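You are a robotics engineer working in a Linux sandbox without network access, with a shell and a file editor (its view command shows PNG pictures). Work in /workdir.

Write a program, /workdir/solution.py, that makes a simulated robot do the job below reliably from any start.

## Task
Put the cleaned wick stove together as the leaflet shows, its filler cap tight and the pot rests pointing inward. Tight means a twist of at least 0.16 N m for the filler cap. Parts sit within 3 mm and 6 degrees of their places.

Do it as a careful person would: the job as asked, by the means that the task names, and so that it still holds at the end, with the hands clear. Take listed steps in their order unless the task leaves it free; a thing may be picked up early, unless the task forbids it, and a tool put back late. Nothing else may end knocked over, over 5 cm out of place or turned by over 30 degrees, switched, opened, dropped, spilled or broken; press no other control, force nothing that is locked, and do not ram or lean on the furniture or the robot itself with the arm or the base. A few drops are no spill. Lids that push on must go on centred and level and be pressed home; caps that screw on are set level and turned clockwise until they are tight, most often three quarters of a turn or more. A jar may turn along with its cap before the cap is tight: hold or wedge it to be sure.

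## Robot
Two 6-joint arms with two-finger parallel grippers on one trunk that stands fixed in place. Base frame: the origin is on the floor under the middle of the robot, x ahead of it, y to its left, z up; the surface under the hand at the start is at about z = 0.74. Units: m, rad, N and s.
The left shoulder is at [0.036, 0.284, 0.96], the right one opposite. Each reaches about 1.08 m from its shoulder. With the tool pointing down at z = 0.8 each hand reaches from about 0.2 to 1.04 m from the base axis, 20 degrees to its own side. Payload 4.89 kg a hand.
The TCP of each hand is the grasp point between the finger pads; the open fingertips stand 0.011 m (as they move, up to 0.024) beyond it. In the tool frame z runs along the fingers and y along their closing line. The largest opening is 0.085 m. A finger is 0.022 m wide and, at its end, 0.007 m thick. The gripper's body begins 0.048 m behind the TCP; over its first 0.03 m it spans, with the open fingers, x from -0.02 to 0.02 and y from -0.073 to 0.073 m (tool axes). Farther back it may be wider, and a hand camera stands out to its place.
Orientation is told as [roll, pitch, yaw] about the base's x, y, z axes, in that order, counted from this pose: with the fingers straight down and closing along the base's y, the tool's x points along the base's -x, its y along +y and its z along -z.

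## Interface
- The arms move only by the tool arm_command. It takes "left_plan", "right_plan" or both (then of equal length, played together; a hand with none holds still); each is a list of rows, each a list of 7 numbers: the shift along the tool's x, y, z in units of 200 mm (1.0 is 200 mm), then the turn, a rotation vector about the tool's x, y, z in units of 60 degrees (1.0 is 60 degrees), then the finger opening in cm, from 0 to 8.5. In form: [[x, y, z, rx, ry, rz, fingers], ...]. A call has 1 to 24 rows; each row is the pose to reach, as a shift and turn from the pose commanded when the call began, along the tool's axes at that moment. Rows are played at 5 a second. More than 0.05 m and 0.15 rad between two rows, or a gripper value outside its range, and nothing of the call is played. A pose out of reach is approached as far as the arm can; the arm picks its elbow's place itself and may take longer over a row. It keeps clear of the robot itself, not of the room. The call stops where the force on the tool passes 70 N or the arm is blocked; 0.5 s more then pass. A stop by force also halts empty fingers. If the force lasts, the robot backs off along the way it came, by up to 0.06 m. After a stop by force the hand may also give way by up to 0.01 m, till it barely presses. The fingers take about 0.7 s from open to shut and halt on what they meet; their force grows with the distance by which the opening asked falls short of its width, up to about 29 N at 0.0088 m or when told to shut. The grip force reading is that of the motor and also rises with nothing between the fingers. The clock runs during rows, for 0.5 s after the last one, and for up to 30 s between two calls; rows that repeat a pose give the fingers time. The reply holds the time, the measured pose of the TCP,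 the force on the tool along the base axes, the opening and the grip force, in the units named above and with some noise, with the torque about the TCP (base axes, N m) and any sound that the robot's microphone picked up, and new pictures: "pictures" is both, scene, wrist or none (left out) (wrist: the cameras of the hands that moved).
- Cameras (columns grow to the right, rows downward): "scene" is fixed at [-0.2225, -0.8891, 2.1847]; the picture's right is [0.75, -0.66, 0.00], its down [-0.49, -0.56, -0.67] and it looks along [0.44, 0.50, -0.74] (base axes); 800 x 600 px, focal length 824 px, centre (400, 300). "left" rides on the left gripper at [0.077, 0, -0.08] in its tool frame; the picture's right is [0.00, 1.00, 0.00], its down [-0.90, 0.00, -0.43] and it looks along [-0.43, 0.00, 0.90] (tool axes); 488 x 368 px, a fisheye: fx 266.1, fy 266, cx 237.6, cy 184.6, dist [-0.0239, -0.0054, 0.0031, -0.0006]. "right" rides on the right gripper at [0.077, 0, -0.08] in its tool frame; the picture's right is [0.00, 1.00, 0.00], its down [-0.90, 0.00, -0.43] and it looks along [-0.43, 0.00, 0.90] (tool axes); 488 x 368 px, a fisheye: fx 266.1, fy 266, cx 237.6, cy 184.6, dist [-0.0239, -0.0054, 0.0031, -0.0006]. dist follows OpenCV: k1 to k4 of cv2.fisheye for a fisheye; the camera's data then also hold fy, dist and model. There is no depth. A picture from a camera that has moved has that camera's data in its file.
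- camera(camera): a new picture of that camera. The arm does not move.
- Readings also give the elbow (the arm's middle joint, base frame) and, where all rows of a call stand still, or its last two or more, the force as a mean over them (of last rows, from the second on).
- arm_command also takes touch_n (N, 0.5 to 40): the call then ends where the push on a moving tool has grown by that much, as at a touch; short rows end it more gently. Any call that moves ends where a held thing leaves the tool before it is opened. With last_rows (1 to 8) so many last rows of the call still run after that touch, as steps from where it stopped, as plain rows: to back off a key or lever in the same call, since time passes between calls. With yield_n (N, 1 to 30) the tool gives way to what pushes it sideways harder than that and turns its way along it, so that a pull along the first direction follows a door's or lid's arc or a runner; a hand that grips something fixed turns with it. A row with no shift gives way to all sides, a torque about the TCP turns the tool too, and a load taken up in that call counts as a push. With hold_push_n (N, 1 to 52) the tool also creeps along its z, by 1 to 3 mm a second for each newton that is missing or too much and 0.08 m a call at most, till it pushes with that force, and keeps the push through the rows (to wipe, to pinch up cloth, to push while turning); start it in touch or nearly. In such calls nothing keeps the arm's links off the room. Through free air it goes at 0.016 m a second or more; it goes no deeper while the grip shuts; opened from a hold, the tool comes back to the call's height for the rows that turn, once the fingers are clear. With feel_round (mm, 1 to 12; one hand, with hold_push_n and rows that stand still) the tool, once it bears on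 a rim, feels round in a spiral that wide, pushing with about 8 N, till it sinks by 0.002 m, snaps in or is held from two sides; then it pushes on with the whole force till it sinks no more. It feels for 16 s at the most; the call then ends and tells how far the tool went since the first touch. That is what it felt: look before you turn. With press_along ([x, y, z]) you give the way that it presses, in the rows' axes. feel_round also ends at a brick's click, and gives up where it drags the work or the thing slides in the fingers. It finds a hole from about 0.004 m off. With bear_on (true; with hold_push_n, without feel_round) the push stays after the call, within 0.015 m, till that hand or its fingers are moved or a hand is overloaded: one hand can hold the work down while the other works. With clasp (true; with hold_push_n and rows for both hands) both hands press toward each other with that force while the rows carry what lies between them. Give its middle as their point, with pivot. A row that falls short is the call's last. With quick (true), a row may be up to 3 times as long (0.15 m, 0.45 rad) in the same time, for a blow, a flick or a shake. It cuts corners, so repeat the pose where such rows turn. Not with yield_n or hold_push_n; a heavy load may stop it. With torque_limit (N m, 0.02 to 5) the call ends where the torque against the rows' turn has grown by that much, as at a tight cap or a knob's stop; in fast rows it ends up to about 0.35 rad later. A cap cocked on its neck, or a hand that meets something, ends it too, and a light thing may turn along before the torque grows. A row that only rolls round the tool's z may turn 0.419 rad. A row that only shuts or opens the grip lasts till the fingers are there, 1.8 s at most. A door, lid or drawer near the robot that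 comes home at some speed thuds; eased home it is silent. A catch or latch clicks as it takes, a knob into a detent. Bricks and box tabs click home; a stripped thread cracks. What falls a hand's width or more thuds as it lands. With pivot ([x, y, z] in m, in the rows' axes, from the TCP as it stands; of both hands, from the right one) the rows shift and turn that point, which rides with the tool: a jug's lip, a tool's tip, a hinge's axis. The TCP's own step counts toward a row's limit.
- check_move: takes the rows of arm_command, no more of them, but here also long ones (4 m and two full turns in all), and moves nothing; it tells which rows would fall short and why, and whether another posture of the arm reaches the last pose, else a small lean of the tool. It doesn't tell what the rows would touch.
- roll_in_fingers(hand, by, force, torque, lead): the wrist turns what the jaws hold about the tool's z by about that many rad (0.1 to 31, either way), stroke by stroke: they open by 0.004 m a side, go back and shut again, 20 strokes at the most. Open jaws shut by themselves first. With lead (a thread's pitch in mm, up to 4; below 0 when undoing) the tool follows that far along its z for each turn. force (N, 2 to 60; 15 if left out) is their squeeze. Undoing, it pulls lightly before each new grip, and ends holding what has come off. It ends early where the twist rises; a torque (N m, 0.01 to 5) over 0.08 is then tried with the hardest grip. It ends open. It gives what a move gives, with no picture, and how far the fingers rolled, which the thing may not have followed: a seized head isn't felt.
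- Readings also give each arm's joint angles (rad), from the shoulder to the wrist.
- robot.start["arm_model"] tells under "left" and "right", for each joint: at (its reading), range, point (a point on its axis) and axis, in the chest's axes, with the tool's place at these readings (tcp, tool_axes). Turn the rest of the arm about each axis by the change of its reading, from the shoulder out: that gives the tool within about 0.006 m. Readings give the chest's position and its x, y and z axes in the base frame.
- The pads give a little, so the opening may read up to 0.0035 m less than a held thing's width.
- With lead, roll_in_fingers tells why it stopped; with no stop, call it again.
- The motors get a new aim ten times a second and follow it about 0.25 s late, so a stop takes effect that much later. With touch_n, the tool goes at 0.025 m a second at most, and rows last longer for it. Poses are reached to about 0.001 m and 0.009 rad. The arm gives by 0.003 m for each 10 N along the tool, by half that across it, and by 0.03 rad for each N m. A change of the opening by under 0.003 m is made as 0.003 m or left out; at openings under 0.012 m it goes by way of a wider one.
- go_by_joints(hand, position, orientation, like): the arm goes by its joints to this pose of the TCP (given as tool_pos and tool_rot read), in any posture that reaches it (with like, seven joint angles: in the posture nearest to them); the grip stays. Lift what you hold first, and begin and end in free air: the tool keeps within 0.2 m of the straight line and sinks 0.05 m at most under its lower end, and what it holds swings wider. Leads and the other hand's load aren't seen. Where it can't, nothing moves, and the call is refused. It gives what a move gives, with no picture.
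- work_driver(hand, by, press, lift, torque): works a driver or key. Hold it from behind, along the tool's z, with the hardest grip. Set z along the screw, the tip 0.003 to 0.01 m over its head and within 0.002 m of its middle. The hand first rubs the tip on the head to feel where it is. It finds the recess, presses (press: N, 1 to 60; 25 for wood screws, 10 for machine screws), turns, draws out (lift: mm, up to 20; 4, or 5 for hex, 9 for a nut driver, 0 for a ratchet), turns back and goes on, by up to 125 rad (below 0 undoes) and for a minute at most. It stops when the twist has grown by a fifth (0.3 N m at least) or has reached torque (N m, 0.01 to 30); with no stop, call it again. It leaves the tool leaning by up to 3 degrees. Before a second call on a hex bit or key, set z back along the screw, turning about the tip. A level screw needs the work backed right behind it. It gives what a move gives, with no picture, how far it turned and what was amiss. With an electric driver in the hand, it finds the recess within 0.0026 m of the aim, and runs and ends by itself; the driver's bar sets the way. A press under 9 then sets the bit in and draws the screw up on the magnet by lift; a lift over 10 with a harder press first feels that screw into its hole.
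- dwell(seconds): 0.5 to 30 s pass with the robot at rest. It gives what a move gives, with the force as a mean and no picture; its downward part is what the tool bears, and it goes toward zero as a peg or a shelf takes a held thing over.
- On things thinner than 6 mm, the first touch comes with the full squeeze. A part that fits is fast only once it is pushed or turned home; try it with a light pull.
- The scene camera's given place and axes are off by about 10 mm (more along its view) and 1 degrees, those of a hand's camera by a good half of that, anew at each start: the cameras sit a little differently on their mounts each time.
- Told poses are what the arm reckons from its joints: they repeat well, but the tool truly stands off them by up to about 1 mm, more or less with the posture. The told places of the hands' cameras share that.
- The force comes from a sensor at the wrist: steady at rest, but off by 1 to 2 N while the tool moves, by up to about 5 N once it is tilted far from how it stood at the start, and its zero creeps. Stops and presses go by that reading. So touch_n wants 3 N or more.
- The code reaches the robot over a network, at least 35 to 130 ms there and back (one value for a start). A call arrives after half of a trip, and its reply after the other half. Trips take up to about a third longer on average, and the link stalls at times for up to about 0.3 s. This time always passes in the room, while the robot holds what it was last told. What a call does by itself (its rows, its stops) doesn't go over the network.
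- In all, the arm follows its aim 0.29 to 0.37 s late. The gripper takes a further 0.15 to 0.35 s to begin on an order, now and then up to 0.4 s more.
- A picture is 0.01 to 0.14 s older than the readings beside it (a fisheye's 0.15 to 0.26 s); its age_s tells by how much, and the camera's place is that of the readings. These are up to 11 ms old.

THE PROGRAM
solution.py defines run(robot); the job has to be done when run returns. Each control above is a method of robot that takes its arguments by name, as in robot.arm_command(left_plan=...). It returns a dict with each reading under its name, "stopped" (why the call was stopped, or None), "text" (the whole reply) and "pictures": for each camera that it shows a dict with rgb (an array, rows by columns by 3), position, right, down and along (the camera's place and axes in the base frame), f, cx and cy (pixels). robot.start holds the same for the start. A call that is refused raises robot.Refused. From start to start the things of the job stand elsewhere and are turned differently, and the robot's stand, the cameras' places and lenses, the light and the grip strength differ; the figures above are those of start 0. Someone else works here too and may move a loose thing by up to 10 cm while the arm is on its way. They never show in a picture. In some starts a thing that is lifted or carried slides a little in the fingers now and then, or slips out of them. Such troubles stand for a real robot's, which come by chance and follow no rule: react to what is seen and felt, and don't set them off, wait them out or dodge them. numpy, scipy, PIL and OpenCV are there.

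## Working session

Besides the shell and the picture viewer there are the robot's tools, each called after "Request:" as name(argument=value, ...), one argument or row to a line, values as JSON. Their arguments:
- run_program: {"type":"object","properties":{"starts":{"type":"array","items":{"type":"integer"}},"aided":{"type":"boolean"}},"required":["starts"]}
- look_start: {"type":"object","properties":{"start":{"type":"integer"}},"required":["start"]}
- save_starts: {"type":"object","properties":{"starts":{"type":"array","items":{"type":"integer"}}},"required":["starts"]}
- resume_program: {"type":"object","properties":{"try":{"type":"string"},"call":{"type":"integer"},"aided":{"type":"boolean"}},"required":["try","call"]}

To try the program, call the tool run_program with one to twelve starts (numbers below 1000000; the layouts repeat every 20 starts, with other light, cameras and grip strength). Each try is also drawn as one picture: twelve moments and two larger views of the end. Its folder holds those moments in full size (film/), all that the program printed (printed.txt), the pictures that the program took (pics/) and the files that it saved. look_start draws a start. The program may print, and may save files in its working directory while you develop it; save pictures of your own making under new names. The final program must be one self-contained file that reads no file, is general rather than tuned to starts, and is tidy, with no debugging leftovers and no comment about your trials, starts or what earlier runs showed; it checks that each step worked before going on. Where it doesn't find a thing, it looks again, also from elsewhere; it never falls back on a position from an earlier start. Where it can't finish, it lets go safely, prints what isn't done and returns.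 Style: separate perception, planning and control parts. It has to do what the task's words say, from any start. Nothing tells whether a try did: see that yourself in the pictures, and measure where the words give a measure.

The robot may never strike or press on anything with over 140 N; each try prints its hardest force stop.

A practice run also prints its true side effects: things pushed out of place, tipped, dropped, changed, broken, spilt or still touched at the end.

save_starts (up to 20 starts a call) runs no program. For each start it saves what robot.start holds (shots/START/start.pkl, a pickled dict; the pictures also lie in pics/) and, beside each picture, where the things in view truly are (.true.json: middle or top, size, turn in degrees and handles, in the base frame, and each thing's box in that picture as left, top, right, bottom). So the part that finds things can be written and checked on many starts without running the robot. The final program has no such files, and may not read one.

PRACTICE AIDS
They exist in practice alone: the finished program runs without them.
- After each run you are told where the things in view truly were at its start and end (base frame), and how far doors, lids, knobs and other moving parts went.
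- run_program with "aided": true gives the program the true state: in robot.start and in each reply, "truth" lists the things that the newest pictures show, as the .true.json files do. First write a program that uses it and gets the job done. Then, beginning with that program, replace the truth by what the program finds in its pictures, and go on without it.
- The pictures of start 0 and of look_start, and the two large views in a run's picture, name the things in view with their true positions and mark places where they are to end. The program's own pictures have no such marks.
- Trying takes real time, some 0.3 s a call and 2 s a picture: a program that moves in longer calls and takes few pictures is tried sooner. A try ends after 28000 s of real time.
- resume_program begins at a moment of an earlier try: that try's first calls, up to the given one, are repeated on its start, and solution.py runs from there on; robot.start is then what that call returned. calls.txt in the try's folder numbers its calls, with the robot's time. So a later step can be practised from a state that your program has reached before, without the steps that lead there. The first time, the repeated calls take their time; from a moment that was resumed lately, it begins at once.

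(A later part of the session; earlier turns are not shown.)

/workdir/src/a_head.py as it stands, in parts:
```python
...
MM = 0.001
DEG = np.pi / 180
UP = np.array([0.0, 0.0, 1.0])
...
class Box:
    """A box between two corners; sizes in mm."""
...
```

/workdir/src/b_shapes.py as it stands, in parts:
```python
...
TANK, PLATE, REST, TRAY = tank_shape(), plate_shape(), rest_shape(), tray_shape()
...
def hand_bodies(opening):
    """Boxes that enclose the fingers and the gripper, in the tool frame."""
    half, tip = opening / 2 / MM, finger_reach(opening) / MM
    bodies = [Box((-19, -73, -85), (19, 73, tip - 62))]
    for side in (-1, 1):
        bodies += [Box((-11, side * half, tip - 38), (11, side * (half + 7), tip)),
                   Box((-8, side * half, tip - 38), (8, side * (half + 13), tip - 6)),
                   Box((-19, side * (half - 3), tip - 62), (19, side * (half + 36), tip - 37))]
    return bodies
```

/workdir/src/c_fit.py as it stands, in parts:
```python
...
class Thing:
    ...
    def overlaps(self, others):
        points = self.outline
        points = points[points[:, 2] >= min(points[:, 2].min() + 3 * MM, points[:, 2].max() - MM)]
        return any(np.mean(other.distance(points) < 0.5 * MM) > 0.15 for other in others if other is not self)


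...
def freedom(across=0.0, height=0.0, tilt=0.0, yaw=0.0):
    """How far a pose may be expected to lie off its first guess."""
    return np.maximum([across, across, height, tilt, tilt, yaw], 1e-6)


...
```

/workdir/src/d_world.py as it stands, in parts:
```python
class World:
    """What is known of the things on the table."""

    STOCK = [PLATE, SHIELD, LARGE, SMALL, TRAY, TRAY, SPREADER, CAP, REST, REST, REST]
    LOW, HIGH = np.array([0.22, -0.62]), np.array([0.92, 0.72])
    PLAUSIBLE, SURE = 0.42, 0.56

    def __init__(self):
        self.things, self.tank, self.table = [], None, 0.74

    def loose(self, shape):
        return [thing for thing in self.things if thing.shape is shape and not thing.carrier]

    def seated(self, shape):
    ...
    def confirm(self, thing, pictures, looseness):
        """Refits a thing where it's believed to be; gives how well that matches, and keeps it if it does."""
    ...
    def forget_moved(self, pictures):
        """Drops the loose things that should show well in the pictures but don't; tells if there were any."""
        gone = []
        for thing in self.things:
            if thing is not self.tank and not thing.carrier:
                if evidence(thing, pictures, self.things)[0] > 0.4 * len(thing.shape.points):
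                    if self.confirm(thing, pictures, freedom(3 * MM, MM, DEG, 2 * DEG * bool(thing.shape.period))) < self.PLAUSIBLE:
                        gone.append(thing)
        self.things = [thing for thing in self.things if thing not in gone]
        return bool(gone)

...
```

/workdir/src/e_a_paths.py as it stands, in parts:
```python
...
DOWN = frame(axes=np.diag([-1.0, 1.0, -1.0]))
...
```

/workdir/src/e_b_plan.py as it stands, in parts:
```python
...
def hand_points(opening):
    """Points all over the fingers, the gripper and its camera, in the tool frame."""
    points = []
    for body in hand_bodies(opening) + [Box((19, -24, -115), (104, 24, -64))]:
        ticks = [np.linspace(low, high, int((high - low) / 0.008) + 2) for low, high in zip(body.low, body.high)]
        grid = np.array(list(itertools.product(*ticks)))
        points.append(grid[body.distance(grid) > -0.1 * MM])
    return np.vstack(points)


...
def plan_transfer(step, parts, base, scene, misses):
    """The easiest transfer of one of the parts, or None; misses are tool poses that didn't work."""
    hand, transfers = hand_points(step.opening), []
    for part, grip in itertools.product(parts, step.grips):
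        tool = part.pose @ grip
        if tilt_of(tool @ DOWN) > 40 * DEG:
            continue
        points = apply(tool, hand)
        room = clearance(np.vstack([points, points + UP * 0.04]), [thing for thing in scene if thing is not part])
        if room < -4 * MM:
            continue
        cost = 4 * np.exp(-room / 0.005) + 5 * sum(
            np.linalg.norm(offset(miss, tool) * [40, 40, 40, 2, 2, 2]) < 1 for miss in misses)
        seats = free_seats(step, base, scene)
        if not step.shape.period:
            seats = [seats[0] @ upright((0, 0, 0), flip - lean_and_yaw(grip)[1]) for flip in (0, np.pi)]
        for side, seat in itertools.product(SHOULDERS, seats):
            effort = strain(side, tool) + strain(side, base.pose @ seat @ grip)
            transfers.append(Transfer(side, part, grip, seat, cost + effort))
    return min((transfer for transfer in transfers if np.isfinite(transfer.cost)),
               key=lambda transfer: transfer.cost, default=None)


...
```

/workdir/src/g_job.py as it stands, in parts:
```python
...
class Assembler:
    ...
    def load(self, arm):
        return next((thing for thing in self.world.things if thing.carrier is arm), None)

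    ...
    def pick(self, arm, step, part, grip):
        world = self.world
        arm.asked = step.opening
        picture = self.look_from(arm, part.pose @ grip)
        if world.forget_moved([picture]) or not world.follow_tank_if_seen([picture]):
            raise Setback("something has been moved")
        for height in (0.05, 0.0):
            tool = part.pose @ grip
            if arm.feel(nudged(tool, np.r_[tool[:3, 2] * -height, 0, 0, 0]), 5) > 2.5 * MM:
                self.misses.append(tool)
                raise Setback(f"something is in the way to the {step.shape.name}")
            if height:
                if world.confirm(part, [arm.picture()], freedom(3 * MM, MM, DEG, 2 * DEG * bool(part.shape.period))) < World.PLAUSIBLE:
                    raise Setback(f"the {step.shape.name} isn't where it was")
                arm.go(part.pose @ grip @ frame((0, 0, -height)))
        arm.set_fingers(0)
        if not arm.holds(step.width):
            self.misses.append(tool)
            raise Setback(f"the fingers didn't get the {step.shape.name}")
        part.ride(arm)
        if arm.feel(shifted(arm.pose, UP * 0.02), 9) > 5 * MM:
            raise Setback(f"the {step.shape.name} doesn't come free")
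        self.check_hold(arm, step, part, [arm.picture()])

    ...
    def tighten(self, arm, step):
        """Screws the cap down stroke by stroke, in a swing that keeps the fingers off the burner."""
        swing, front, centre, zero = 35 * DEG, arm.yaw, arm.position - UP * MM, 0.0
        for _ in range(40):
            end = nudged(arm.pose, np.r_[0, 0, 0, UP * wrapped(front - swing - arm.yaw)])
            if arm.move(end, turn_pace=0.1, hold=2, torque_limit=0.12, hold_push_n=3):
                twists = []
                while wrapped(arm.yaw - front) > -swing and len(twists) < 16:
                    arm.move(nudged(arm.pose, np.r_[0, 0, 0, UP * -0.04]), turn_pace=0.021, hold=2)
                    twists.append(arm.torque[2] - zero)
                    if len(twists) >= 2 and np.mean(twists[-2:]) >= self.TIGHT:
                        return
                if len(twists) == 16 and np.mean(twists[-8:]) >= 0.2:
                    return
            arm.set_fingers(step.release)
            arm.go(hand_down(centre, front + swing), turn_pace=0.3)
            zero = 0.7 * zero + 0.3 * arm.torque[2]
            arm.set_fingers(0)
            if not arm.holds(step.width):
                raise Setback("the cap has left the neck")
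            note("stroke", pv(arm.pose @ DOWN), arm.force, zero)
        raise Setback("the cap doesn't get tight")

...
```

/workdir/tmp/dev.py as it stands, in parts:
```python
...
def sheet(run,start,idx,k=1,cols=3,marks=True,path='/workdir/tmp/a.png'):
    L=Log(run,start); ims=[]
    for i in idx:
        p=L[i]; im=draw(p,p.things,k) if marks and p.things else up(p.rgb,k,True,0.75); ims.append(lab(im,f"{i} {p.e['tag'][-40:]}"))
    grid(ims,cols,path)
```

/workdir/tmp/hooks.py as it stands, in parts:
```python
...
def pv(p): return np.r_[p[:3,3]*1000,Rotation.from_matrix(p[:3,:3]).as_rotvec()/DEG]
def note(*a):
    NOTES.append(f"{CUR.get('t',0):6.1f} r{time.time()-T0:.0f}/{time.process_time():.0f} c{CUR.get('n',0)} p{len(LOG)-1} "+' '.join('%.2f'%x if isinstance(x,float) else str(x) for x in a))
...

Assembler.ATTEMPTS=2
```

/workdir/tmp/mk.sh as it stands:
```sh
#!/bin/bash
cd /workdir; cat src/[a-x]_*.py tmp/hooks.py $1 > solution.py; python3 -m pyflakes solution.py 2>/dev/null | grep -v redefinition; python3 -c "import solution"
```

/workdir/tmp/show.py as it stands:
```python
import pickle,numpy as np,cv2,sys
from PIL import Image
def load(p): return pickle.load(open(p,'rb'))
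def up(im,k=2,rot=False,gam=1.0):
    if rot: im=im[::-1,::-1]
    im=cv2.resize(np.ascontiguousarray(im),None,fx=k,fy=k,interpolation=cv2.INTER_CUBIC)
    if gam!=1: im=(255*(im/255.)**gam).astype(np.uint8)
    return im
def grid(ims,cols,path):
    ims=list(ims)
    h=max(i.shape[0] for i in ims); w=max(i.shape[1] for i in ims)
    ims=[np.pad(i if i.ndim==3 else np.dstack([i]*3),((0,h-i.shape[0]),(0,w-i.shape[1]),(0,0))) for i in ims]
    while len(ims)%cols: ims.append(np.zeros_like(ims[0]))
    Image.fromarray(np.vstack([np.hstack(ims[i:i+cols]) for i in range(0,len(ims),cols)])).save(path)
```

```bash
cd /workdir; tail -32 runs/017_start0/notes.txt | sed 's/  */ /g' | cut -c1-140; python3 -c "
exec(open('tmp/dev.py').read())
sheet(17,0,[64,65,67,69],k=2,cols=2)
"
```

```text
 510.3 r877/31 c248 p61 rate follow_held top plate [ 611.3 -14.6 983.7 -0.5 -0.3 -120.3] 0.71
 510.3 r877/31 c248 p61 rate look_at_work stove tank [611.1 -13.5 741.2 -0. -0. -0.1] 0.65
 514.1 r884/31 c251 p62 rate follow_held top plate [ 611.2 -13.6 958.4 0.1 -0.1 -120.4] 0.71
 514.1 r884/31 c251 p62 rate look_at_work stove tank [611.1 -13.5 741.2 -0. -0. -0.1] 0.60
 522.3 r902/31 c256 p62 stop left [531.7 -13. 958.3 -0.2 0. -90.2] w 38.10 F [ 0. 0.3 -1.7] Tz 0.02 stopped in row 11 (left hand): the force
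 522.3 r903/31 c257 p63 rate follow_held top plate [ 611.2 -14. 934.3 0.2 -1.4 -120.3] 0.70
 522.3 r903/31 c257 p63 rate look_at_work stove tank [611.1 -13.5 741.2 -0. -0. -0.1] 0.66
 526.6 r909/32 c260 p64 rate confirm stove tank [610.9 -13.5 740.4 -0. -0. -0.2] 0.72
 526.6 r909/32 c260 p64 rate follow_tank stove tank [610.9 -13.5 740.4 -0. -0. -0.2] 0.72
 526.6 r909/32 c260 p64 rate check_seated top plate [ 610.9 -13.8 933.1 -0. -0.4 -120.4] 0.75
 526.6 r909/32 c260 p64 seated top plate 0.37 0.71 0.36 0.75
 526.6 r909/32 c260 p64 rate check_seated top plate [ 610.9 -13.8 933.1 -0. -0.4 -120.4] 0.75
 526.6 r909/32 c260 p64 plan pot rest left [544.9 185.3 775. 0.5 0. 2.6] 1.42
 531.4 r914/32 c262 p65 rate confirm tray [616.7 296.6 735.9 -0.3 -0.3 1.7] 0.74
 531.4 r914/32 c262 p65 rate confirm tray [595.3 287.7 743.3 1.8 -1.9 93.2] 0.26
 531.4 r914/32 c262 p65 rate confirm pot rest [545.1 185. 743. 0.5 0. 2.1] 0.57
 531.4 r914/32 c262 p65 rate confirm pot rest [711.2 190.3 742.7 0.3 -0. 1. ] 0.63
 531.4 r914/32 c262 p65 rate confirm pot rest [628.2 187.1 743.2 0.5 0.2 2.5] 0.53
 531.4 r914/32 c262 p65 SETBACK something has been moved
 538.0 r924/33 c268 p68 rate confirm stove tank [610.7 -12.5 741.6 -0. -0. -0.2] 0.65
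 538.0 r924/33 c268 p68 rate follow_tank stove tank [610.7 -12.5 741.6 -0. -0. -0.2] 0.65
 538.0 r924/33 c268 p68 rate confirm tray [616.7 296.1 735.9 -0.3 0.8 1.6] 0.71
 538.0 r924/33 c268 p68 rate confirm pot rest [545.4 185.4 743.9 0.6 0.3 1.8] 0.57
 538.0 r924/33 c268 p68 rate confirm pot rest [710.4 190.3 743.8 0.3 0.1 1.5] 0.59
 538.0 r924/33 c268 p68 rate confirm pot rest [627.5 188.2 744.1 0.7 0.4 2.5] 0.57
 538.0 r925/34 c268 p68 found tray [631.9 309.8 739.7 -0. 0. 91.7] 0.43
 538.0 r925/34 c268 p68 plan pot rest left [545.5 185. 775.9 0.6 0.3 1.8] 2.98
 543.0 r930/34 c270 p69 rate confirm pot rest [545.1 185.1 743.9 0.6 0.2 1.5] 0.55
 543.0 r930/34 c270 p69 rate confirm pot rest [710.7 189.9 743.8 0.4 0.1 2.2] 0.59
 543.0 r930/34 c270 p69 rate confirm pot rest [627.8 188.2 744.1 0.9 0.5 2.8] 0.51
 543.0 r930/34 c270 p69 rate confirm tray [631.8 313.8 739.3 -0.9 1.3 91.4] 0.41
 543.0 r930/34 c270 p69 SETBACK something has been moved
```

View /workdir/tmp/a.png

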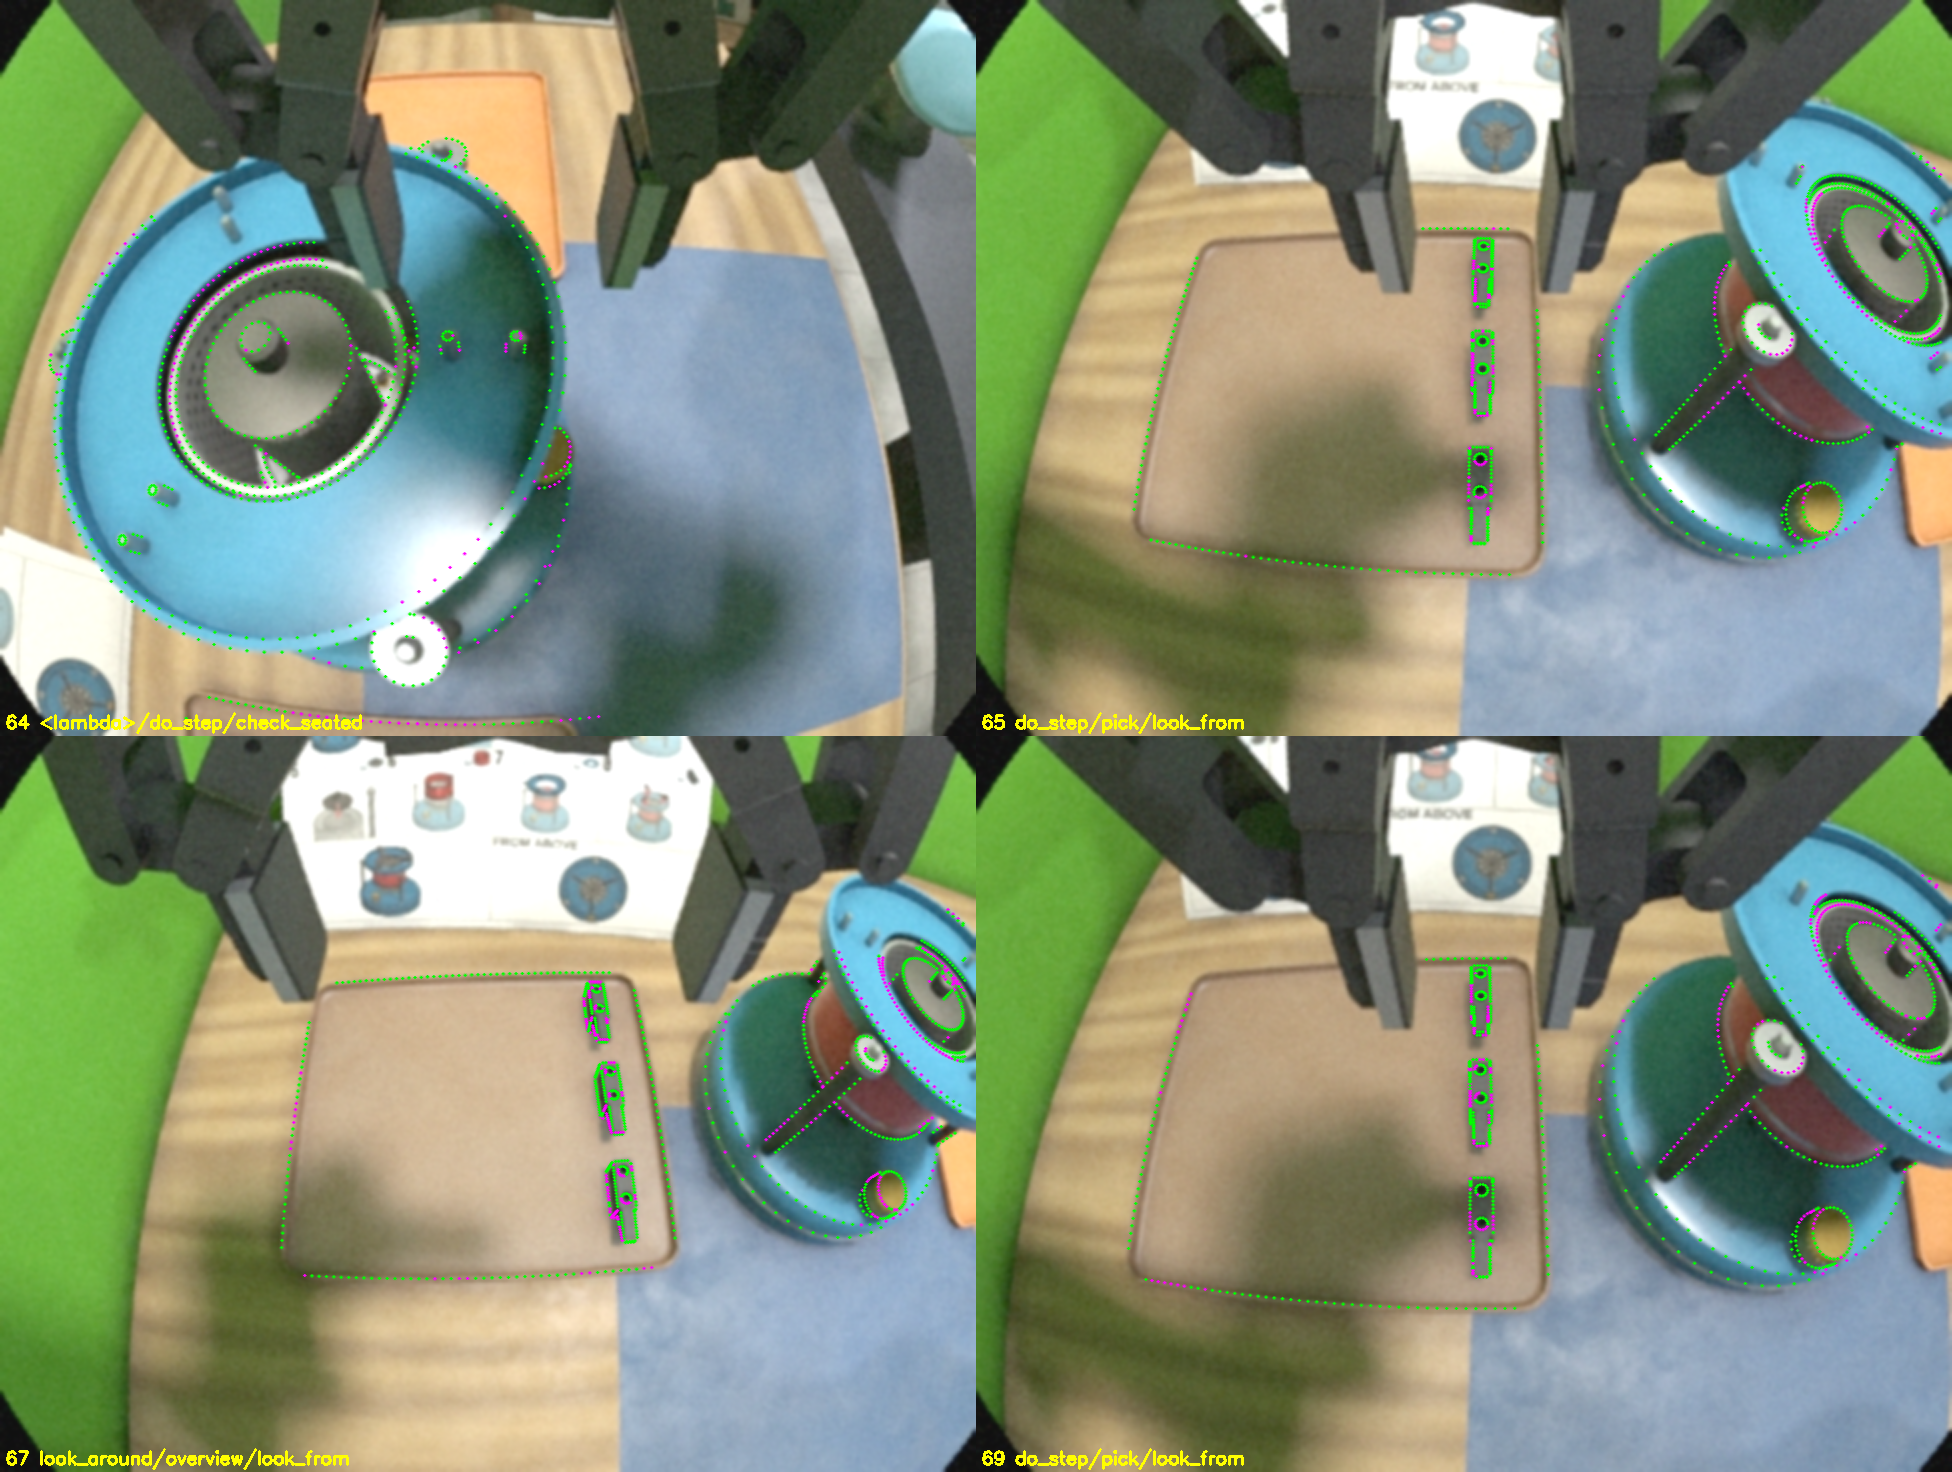

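```bash
cd /workdir; python3 - <<'E'
p='src/c_fit.py'; s=open(p).read()
s=s.replace("""        points = self.outline
        points = points[""","""        if self.shape is TRAY:
            return any(np.linalg.norm(other.position - self.position) < 0.25
                       for other in others if other.shape in (TRAY, TANK) and other is not self)
        points = self.outline
        points = points[""").replace("< 0.25\n","< 0.23\n")
open(p,'w').write(s)
p='src/d_world.py'; s=open(p).read()
s=s.replace("""                    if self.confirm(thing, pictures, freedom(3 * MM, MM, DEG, 2 * DEG * bool(thing.shape.period))) < self.PLAUSIBLE:
""","""                    if self.confirm(thing, pictures, slightly(thing)) < self.GONE:
""").replace("PLAUSIBLE, SURE = 0.42, 0.56","GONE, PLAUSIBLE, SURE = 0.34, 0.42, 0.56")
s=s.replace("class World:",'''def slightly(thing):
    """The freedom of a thing that should still stand where it was seen."""
    return freedom(3 * MM, MM, DEG * (thing.shape is not TRAY), 2 * DEG * bool(thing.shape.period))


class World:''')
open(p,'w').write(s)
p='src/g_job.py'; s=open(p).read()
s=s.replace("freedom(3 * MM, MM, DEG, 2 * DEG * bool(part.shape.period))) <","slightly(part)) <")
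s=s.replace("""            note("stroke", pv(arm.pose @ DOWN), arm.force, zero)\n""","")
open(p,'w').write(s)
p='src/b_shapes.py'; s=open(p).read()
s=s.replace("""    bodies = [Box((-19, -73, -85), (19, 73, tip - 62))]""","""    knuckle = 65 + half / 5
    bodies = [Box((-19, -knuckle, -85), (19, knuckle, tip - 62))]""")
open(p,'w').write(s)
p='src/e_b_plan.py'; s=open(p).read()
s=s.replace("[Box((19, -24, -115), (104, 24, -64))]","[Box((19, -24, -115), (104, 24, -64)), Box((-36, -36, -200), (36, 36, -85))]")
s=s.replace("np.vstack([points, points + UP * 0.04])","np.vstack([points + UP * lift for lift in (0, 0.03, 0.06, 0.09, 0.12)])")
open(p,'w').write(s)
E
sed -i 's/ATTEMPTS=2/ATTEMPTS=3/' tmp/hooks.py; tmp/mk.sh; python3 - <<'E'
import json,glob,numpy as np
for s in range(20):
    f=glob.glob(f'/workdir/shots/{s}/pics/*scene.true.json')[0]; T=json.load(open(f))
    T=T if isinstance(T,list) else T.get('things',T)
    g=lambda n:[np.array(t.get('middle',t.get('top'))) for t in T if t['name']==n]
    tk=g('stove tank')[0]
    print(s,tk[:2],[int(1000*np.linalg.norm((r-tk)[:2])) for r in g('pot rest')],[ (n[:5],int(1000*np.linalg.norm((g(n)[0]-tk)[:2]))) for n in ('small burner sleeve','large burner sleeve','flame spreader','heat shield','filler cap','top plate') if g(n)])
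E
```

```text
Traceback (most recent call last):
  File "<stdin>", line 7, in <module>
IndexError: too many indices for array: array is 0-dimensional, but 1 were indexed
```

Request:
run_program(
  starts=[0,1,2,3,4,5,6,7,8,9],
)

```text
start 0: the program ran to its end; ended at 740 s after 369 calls; force stops 0; side effects: none; picture: runs/018_start0/film.png
truly, at the start (base frame, m): stove tank middle [0.611, -0.013, 0.842], turned -90.0 degrees; small burner sleeve middle [0.533, -0.22, 0.784], turned 180.0 degrees; large burner sleeve middle [0.665, -0.238, 0.784], turned 180.0 degrees; flame spreader middle [0.394, -0.27, 0.753], turned -114.0 degrees; heat shield middle [0.66, -0.382, 0.783], turned 180.0 degrees; top plate middle [0.615, 0.329, 0.752], turned -80.0 degrees; pot rest middle [0.534, 0.185, 0.757], turned 2.0 degrees; pot rest middle [0.615, 0.188, 0.757], turned 2.0 degrees; pot rest middle [0.697, 0.19, 0.757], turned 2.0 degrees; filler cap middle [0.525, -0.425, 0.752], turned 180.0 degrees; orange tray middle [0.615, -0.32, 0.747], turned -90.0 degrees; brown tray middle [0.614, 0.296, 0.747], turned -88.0 degrees
truly, at the end (base frame, m): stove tank middle [0.611, -0.013, 0.842], turned -90.0 degrees; small burner sleeve middle [0.611, -0.013, 0.89], turned 165.0 degrees; large burner sleeve middle [0.611, -0.011, 0.89], turned 135.0 degrees; flame spreader middle [0.612, -0.013, 0.936], turned -114.0 degrees; heat shield middle [0.612, -0.012, 0.889], turned -168.0 degrees; top plate middle [0.606, -0.022, 0.94], turned 150.0 degrees; pot rest middle [0.642, -0.066, 0.948], turned -60.0 degrees; pot rest middle [0.549, -0.014, 0.948], turned -180.0 degrees; pot rest middle [0.641, 0.04, 0.948], turned 61.0 degrees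; filler cap middle [0.51, -0.014, 0.82], turned 141.0 degrees
Setback: the pot rest isn't held as it should be.
The stove is put together.

start 1: the program ran to its end; ended at 78 s after 35 calls; force stops 0; side effects: none; picture: runs/018_start1/film.png
truly, at the start (base frame, m): stove tank middle [0.678, 0.176, 0.842], turned -89.0 degrees; small burner sleeve middle [0.583, -0.02, 0.784], turned 180.0 degrees; large burner sleeve middle [0.715, -0.038, 0.784], turned 180.0 degrees; flame spreader middle [0.469, -0.062, 0.753], turned -87.0 degrees; heat shield middle [0.71, -0.182, 0.783], turned 180.0 degrees; top plate middle [0.67, 0.525, 0.752], turned -86.0 degrees; pot rest middle [0.574, 0.389, 0.757], turned -4.0 degrees; pot rest middle [0.656, 0.384, 0.757], turned -4.0 degrees; pot rest middle [0.738, 0.378, 0.757], turned -4.0 degrees; filler cap middle [0.59, -0.204, 0.752], turned -163.0 degrees; orange tray middle [0.665, -0.12, 0.747], turned -90.0 degrees; brown tray middle [0.665, 0.492, 0.747], turned -94.0 degrees
truly, at the end (base frame, m): stove tank middle [0.678, 0.176, 0.842], turned -89.0 degrees; small burner sleeve middle [0.583, -0.02, 0.784], turned 180.0 degrees; large burner sleeve middle [0.715, -0.038, 0.784], turned 180.0 degrees; flame spreader middle [0.469, -0.062, 0.753], turned -87.0 degrees; heat shield middle [0.71, -0.182, 0.783], turned 180.0 degrees; top plate middle [0.67, 0.525, 0.752], turned -86.0 degrees; pot rest middle [0.574, 0.389, 0.757], turned -4.0 degrees; pot rest middle [0.656, 0.384, 0.757], turned -4.0 degrees; pot rest middle [0.738, 0.378, 0.757], turned -4.0 degrees; filler cap middle [0.59, -0.204, 0.752], turned -163.0 degrees
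Setback: the right hand didn't get where it should: out of reach.
Setback: the right hand didn't get where it should: out of reach.
Setback: the right hand didn't get where it should: out of reach.
Not done: filler cap, small burner sleeve, large burner sleeve, flame spreader, heat shield, top plate, pot rest, pot rest, pot rest

start 2: the program ran to its end; ended at 81 s after 35 calls; force stops 0; side effects: none; picture: runs/018_start2/film.png
truly, at the start (base frame, m): stove tank middle [0.654, 0.086, 0.842], turned -95.0 degrees; small burner sleeve middle [0.583, -0.12, 0.784], turned 180.0 degrees; large burner sleeve middle [0.715, -0.138, 0.784], turned 180.0 degrees; flame spreader middle [0.466, -0.178, 0.753], turned -94.0 degrees; heat shield middle [0.71, -0.282, 0.783], turned 180.0 degrees; top plate middle [0.667, 0.423, 0.752], turned -82.0 degrees; pot rest middle [0.581, 0.282, 0.757], turned 0.0 degrees; pot rest middle [0.663, 0.282, 0.757], turned 0.0 degrees; pot rest middle [0.745, 0.282, 0.757], turned 0.0 degrees; filler cap middle [0.602, -0.331, 0.752], turned -165.0 degrees; orange tray middle [0.665, -0.22, 0.747], turned -90.0 degrees; brown tray middle [0.665, 0.39, 0.747], turned -90.0 degrees
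truly, at the end (base frame, m): stove tank middle [0.654, 0.086, 0.842], turned -95.0 degrees; small burner sleeve middle [0.583, -0.12, 0.784], turned 180.0 degrees; large burner sleeve middle [0.715, -0.138, 0.784], turned 180.0 degrees; flame spreader middle [0.466, -0.178, 0.753], turned -94.0 degrees; heat shield middle [0.71, -0.282, 0.783], turned 180.0 degrees; top plate middle [0.667, 0.423, 0.752], turned -82.0 degrees; pot rest middle [0.581, 0.282, 0.757], turned 0.0 degrees; pot rest middle [0.663, 0.282, 0.757], turned 0.0 degrees; pot rest middle [0.745, 0.282, 0.757], turned 0.0 degrees; filler cap middle [0.602, -0.331, 0.752], turned -165.0 degrees
Setback: the right hand didn't get where it should: out of reach.
Setback: the right hand didn't get where it should: out of reach.
Setback: the right hand didn't get where it should: out of reach.
Not done: filler cap, small burner sleeve, large burner sleeve, flame spreader, heat shield, top plate, pot rest, pot rest, pot rest

start 3: the program ran to its end; ended at 652 s after 334 calls; force stops 0; side effects: none; picture: runs/018_start3/film.png
truly, at the start (base frame, m): stove tank middle [0.612, 0.088, 0.842], turned -88.0 degrees; small burner sleeve middle [0.533, -0.12, 0.784], turned 180.0 degrees; large burner sleeve middle [0.665, -0.138, 0.784], turned 180.0 degrees; flame spreader middle [0.354, -0.147, 0.753], turned 68.0 degrees; heat shield middle [0.66, -0.282, 0.783], turned 180.0 degrees; top plate middle [0.622, 0.42, 0.752], turned -83.0 degrees; pot rest middle [0.533, 0.281, 0.757], turned -1.0 degrees; pot rest middle [0.615, 0.279, 0.757], turned -1.0 degrees; pot rest middle [0.697, 0.277, 0.757], turned -1.0 degrees; filler cap middle [0.525, -0.325, 0.752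], turned 180.0 degrees; orange tray middle [0.615, -0.22, 0.747], turned -90.0 degrees; brown tray middle [0.619, 0.387, 0.747], turned -91.0 degrees; stove leaflet middle [0.901, 0.338, 0.873], turned -85.0 degrees
truly, at the end (base frame, m): stove tank middle [0.612, 0.088, 0.842], turned -88.0 degrees; small burner sleeve middle [0.612, 0.089, 0.89], turned 168.0 degrees; large burner sleeve middle [0.612, 0.089, 0.89], turned 142.0 degrees; flame spreader middle [0.613, 0.089, 0.936], turned 37.0 degrees; heat shield middle [0.612, 0.089, 0.889], turned -176.0 degrees; top plate middle [0.622, 0.089, 0.94], turned -88.0 degrees; pot rest middle [0.641, 0.143, 0.948], turned 62.0 degrees; pot rest middle [0.55, 0.087, 0.948], turned -178.0 degrees; pot rest middle [0.645, 0.036, 0.948], turned -58.0 degrees; filler cap middle [0.511, 0.085, 0.82], turned 143.0 degrees
The stove is put together.

start 4: the program ran to its end; ended at 746 s after 381 calls; force stops 0; side effects: none; picture: runs/018_start4/film.png
truly, at the start (base frame, m): stove tank middle [0.592, 0.033, 0.842], turned -87.0 degrees; small burner sleeve middle [0.533, -0.17, 0.784], turned 180.0 degrees; large burner sleeve middle [0.665, -0.188, 0.784], turned 180.0 degrees; flame spreader middle [0.359, -0.217, 0.753], turned 178.0 degrees; heat shield middle [0.663, -0.341, 0.783], turned -62.0 degrees; top plate middle [0.631, 0.371, 0.752], turned 77.0 degrees; pot rest middle [0.535, 0.234, 0.757], turned -179.0 degrees; pot rest middle [0.609, 0.229, 0.757], turned -4.0 degrees; pot rest middle [0.691, 0.224, 0.757], turned -4.0 degrees; filler cap middle [0.545, -0.356, 0.752], turned -13.0 degrees; orange tray middle [0.615, -0.27, 0.747], turned -90.0 degrees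; brown tray middle [0.618, 0.337, 0.747], turned -94.0 degrees; stove leaflet middle [0.89, 0.352, 0.873], turned -89.0 degrees
truly, at the end (base frame, m): stove tank middle [0.592, 0.033, 0.842], turned -87.0 degrees; small burner sleeve middle [0.593, 0.034, 0.89], turned 176.0 degrees; large burner sleeve middle [0.592, 0.035, 0.89], turned 134.0 degrees; flame spreader middle [0.593, 0.034, 0.936], turned 167.0 degrees; heat shield middle [0.593, 0.034, 0.889], turned -45.0 degrees; top plate middle [0.586, 0.043, 0.94], turned 33.0 degrees; pot rest middle [0.53, 0.03, 0.948], turned -177.0 degrees; pot rest middle [0.619, 0.089, 0.948], turned 63.0 degrees; pot rest middle [0.625, -0.017, 0.948], turned -56.0 degrees; filler cap middle [0.491, 0.027, 0.82], turned -9.0 degrees
Setback: the small burner sleeve isn't where it was.
Setback: the part slipped out of the fingers.
The stove is put together.

start 5: the program ran to its end; ended at 696 s after 338 calls; force stops 0; side effects: none; picture: runs/018_start5/film.png
truly, at the start (base frame, m): stove tank middle [0.672, 0.035, 0.842], turned -88.0 degrees; small burner sleeve middle [0.583, -0.166, 0.784], turned -179.0 degrees; large burner sleeve middle [0.716, -0.183, 0.784], turned -179.0 degrees; flame spreader middle [0.484, -0.179, 0.753], turned 79.0 degrees; heat shield middle [0.712, -0.327, 0.783], turned -179.0 degrees; top plate middle [0.667, 0.373, 0.752], turned -82.0 degrees; pot rest middle [0.581, 0.232, 0.757], turned 0.0 degrees; pot rest middle [0.663, 0.232, 0.757], turned 0.0 degrees; pot rest middle [0.745, 0.232, 0.757], turned 0.0 degrees; filler cap middle [0.577, -0.371, 0.752], turned -179.0 degrees; orange tray middle [0.666, -0.265, 0.747], turned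 -89.0 degrees; brown tray middle [0.665, 0.34, 0.747], turned -90.0 degrees
truly, at the end (base frame, m): stove tank middle [0.671, 0.034, 0.842], turned -88.0 degrees; small burner sleeve middle [0.672, 0.035, 0.89], turned 168.0 degrees; large burner sleeve middle [0.671, 0.036, 0.89], turned -133.0 degrees; flame spreader middle [0.673, 0.035, 0.936], turned 66.0 degrees; heat shield middle [0.672, 0.035, 0.889], turned -165.0 degrees; top plate middle [0.666, 0.026, 0.94], turned 152.0 degrees; pot rest middle [0.7, 0.089, 0.948], turned 63.0 degrees; pot rest middle [0.704, -0.018, 0.948], turned -59.0 degrees; pot rest middle [0.61, 0.033, 0.948], turned -178.0 degrees; filler cap middle [0.57, 0.031, 0.82], turned 143.0 degrees
The stove is put together.

start 6: the program ran to its end; ended at 724 s after 357 calls; force stops 0; side effects: none; picture: runs/018_start6/film.png
truly, at the start (base frame, m): stove tank middle [0.593, 0.09, 0.842], turned -86.0 degrees; small burner sleeve middle [0.533, -0.12, 0.784], turned 180.0 degrees; large burner sleeve middle [0.665, -0.138, 0.784], turned 180.0 degrees; flame spreader middle [0.376, -0.194, 0.753], turned 93.0 degrees; heat shield middle [0.66, -0.282, 0.783], turned 180.0 degrees; top plate middle [0.617, 0.423, 0.752], turned -82.0 degrees; pot rest middle [0.531, 0.282, 0.757], turned 0.0 degrees; pot rest middle [0.613, 0.282, 0.757], turned 0.0 degrees; pot rest middle [0.695, 0.282, 0.757], turned 0.0 degrees; filler cap middle [0.556, -0.3, 0.752], turned 94.0 degrees; brown tray middle [0.615, 0.39, 0.747], turned -90.0 degrees; orange tray middle [0.615, -0.22, 0.747], turned -90.0 degrees; stove leaflet middle [0.901, 0.367, 0.873], turned -87.0 degrees
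truly, at the end (base frame, m): stove tank middle [0.593, 0.089, 0.842], turned -86.0 degrees; small burner sleeve middle [0.594, 0.09, 0.89], turned 151.0 degrees; large burner sleeve middle [0.593, 0.091, 0.89], turned 140.0 degrees; flame spreader middle [0.594, 0.089, 0.936], turned 83.0 degrees; heat shield middle [0.593, 0.09, 0.889], turned -170.0 degrees; top plate middle [0.603, 0.09, 0.94], turned -86.0 degrees; pot rest middle [0.619, 0.145, 0.948], turned 64.0 degrees; pot rest middle [0.532, 0.085, 0.948], turned -175.0 degrees; pot rest middle [0.628, 0.038, 0.948], turned -55.0 degrees; filler cap middle [0.492, 0.082, 0.82], turned 82.0 degrees
The stove is put together.

start 7: the program ran to its end; ended at 688 s after 350 calls; force stops 0; side effects: none; picture: runs/018_start7/film.png
truly, at the start (base frame, m): stove tank middle [0.619, 0.068, 0.842], turned -90.0 degrees; small burner sleeve middle [0.533, -0.12, 0.784], turned 180.0 degrees; large burner sleeve middle [0.7, -0.143, 0.784], turned -98.0 degrees; flame spreader middle [0.539, -0.194, 0.757], turned 93.0 degrees; heat shield middle [0.66, -0.282, 0.783], turned 180.0 degrees; top plate middle [0.627, 0.417, 0.752], turned -85.0 degrees; pot rest middle [0.532, 0.281, 0.757], turned -3.0 degrees; pot rest middle [0.614, 0.276, 0.757], turned -3.0 degrees; pot rest middle [0.696, 0.271, 0.757], turned -3.0 degrees; filler cap middle [0.547, -0.342, 0.752], turned 107.0 degrees; brown tray middle [0.622, 0.383, 0.747], turned -93.0 degrees; orange tray middle [0.615, -0.22, 0.747], turned -90.0 degrees; stove leaflet middle [0.907, 0.428, 0.873], turned -89.0 degrees
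truly, at the end (base frame, m): stove tank middle [0.619, 0.068, 0.842], turned -90.0 degrees; small burner sleeve middle [0.619, 0.069, 0.89], turned 150.0 degrees; large burner sleeve middle [0.619, 0.068, 0.89], turned -127.0 degrees; flame spreader middle [0.62, 0.068, 0.936], turned 94.0 degrees; heat shield middle [0.619, 0.068, 0.889], turned -178.0 degrees; top plate middle [0.629, 0.067, 0.94], turned -90.0 degrees; pot rest middle [0.65, 0.121, 0.948], turned 60.0 degrees; pot rest middle [0.557, 0.066, 0.948], turned 180.0 degrees; pot rest middle [0.65, 0.014, 0.948], turned -59.0 degrees; filler cap middle [0.518, 0.067, 0.82], turned 35.0 degrees
The stove is put together.

start 8: the program ran to its end; ended at 81 s after 35 calls; force stops 0; side effects: none; picture: runs/018_start8/film.png
truly, at the start (base frame, m): stove tank middle [0.606, 0.134, 0.842], turned -85.0 degrees; small burner sleeve middle [0.533, -0.07, 0.784], turned 180.0 degrees; large burner sleeve middle [0.665, -0.088, 0.784], turned 180.0 degrees; flame spreader middle [0.435, -0.095, 0.753], turned -151.0 degrees; heat shield middle [0.659, -0.251, 0.783], turned 98.0 degrees; top plate middle [0.62, 0.475, 0.752], turned -82.0 degrees; pot rest middle [0.533, 0.334, 0.757], turned 0.0 degrees; pot rest middle [0.615, 0.334, 0.757], turned 0.0 degrees; pot rest middle [0.697, 0.333, 0.757], turned 0.0 degrees; filler cap middle [0.525, -0.275, 0.752], turned 180.0 degrees; brown tray middle [0.617, 0.442, 0.747], turned -90.0 degrees; orange tray middle [0.615, -0.17, 0.747], turned -90.0 degrees; stove leaflet middle [0.917, 0.41, 0.873], turned -90.0 degrees
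truly, at the end (base frame, m): stove tank middle [0.606, 0.134, 0.842], turned -85.0 degrees; small burner sleeve middle [0.533, -0.07, 0.784], turned 180.0 degrees; large burner sleeve middle [0.665, -0.088, 0.784], turned 180.0 degrees; flame spreader middle [0.435, -0.095, 0.753], turned -151.0 degrees; heat shield middle [0.659, -0.251, 0.783], turned 98.0 degrees; top plate middle [0.62, 0.475, 0.752], turned -82.0 degrees; pot rest middle [0.533, 0.334, 0.757], turned 0.0 degrees; pot rest middle [0.615, 0.334, 0.757], turned 0.0 degrees; pot rest middle [0.697, 0.333, 0.757], turned 0.0 degrees; filler cap middle [0.525, -0.275, 0.752], turned 180.0 degrees
Setback: the right hand didn't get where it should: out of reach.
Setback: the right hand didn't get where it should: out of reach.
Setback: the right hand didn't get where it should: out of reach.
Not done: filler cap, small burner sleeve, large burner sleeve, flame spreader, heat shield, top plate, pot rest, pot rest, pot rest

start 9: the program ran to its end; ended at 711 s after 337 calls; force stops 0; side effects: none; picture: runs/018_start9/film.png
truly, at the start (base frame, m): stove tank middle [0.624, 0.088, 0.842], turned -88.0 degrees; small burner sleeve middle [0.533, -0.12, 0.784], turned 180.0 degrees; large burner sleeve middle [0.665, -0.138, 0.784], turned 180.0 degrees; flame spreader middle [0.385, -0.212, 0.753], turned 95.0 degrees; heat shield middle [0.66, -0.282, 0.783], turned 180.0 degrees; top plate middle [0.617, 0.423, 0.752], turned -82.0 degrees; pot rest middle [0.531, 0.282, 0.757], turned 0.0 degrees; pot rest middle [0.613, 0.282, 0.757], turned 0.0 degrees; pot rest middle [0.695, 0.282, 0.757], turned 0.0 degrees; filler cap middle [0.539, -0.297, 0.752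], turned -45.0 degrees; orange tray middle [0.615, -0.22, 0.747], turned -90.0 degrees; brown tray middle [0.615, 0.39, 0.747], turned -90.0 degrees; stove leaflet middle [0.868, 0.352, 0.873], turned -91.0 degrees
truly, at the end (base frame, m): stove tank middle [0.624, 0.088, 0.842], turned -88.0 degrees; small burner sleeve middle [0.625, 0.089, 0.89], turned 167.0 degrees; large burner sleeve middle [0.624, 0.09, 0.89], turned 137.0 degrees; flame spreader middle [0.625, 0.088, 0.936], turned 82.0 degrees; heat shield middle [0.624, 0.088, 0.889], turned -179.0 degrees; top plate middle [0.634, 0.089, 0.94], turned -88.0 degrees; pot rest middle [0.654, 0.143, 0.948], turned 62.0 degrees; pot rest middle [0.563, 0.087, 0.948], turned -179.0 degrees; pot rest middle [0.656, 0.037, 0.948], turned -58.0 degrees; filler cap middle [0.523, 0.085, 0.82], turned -43.0 degrees
The stove is put together.
```

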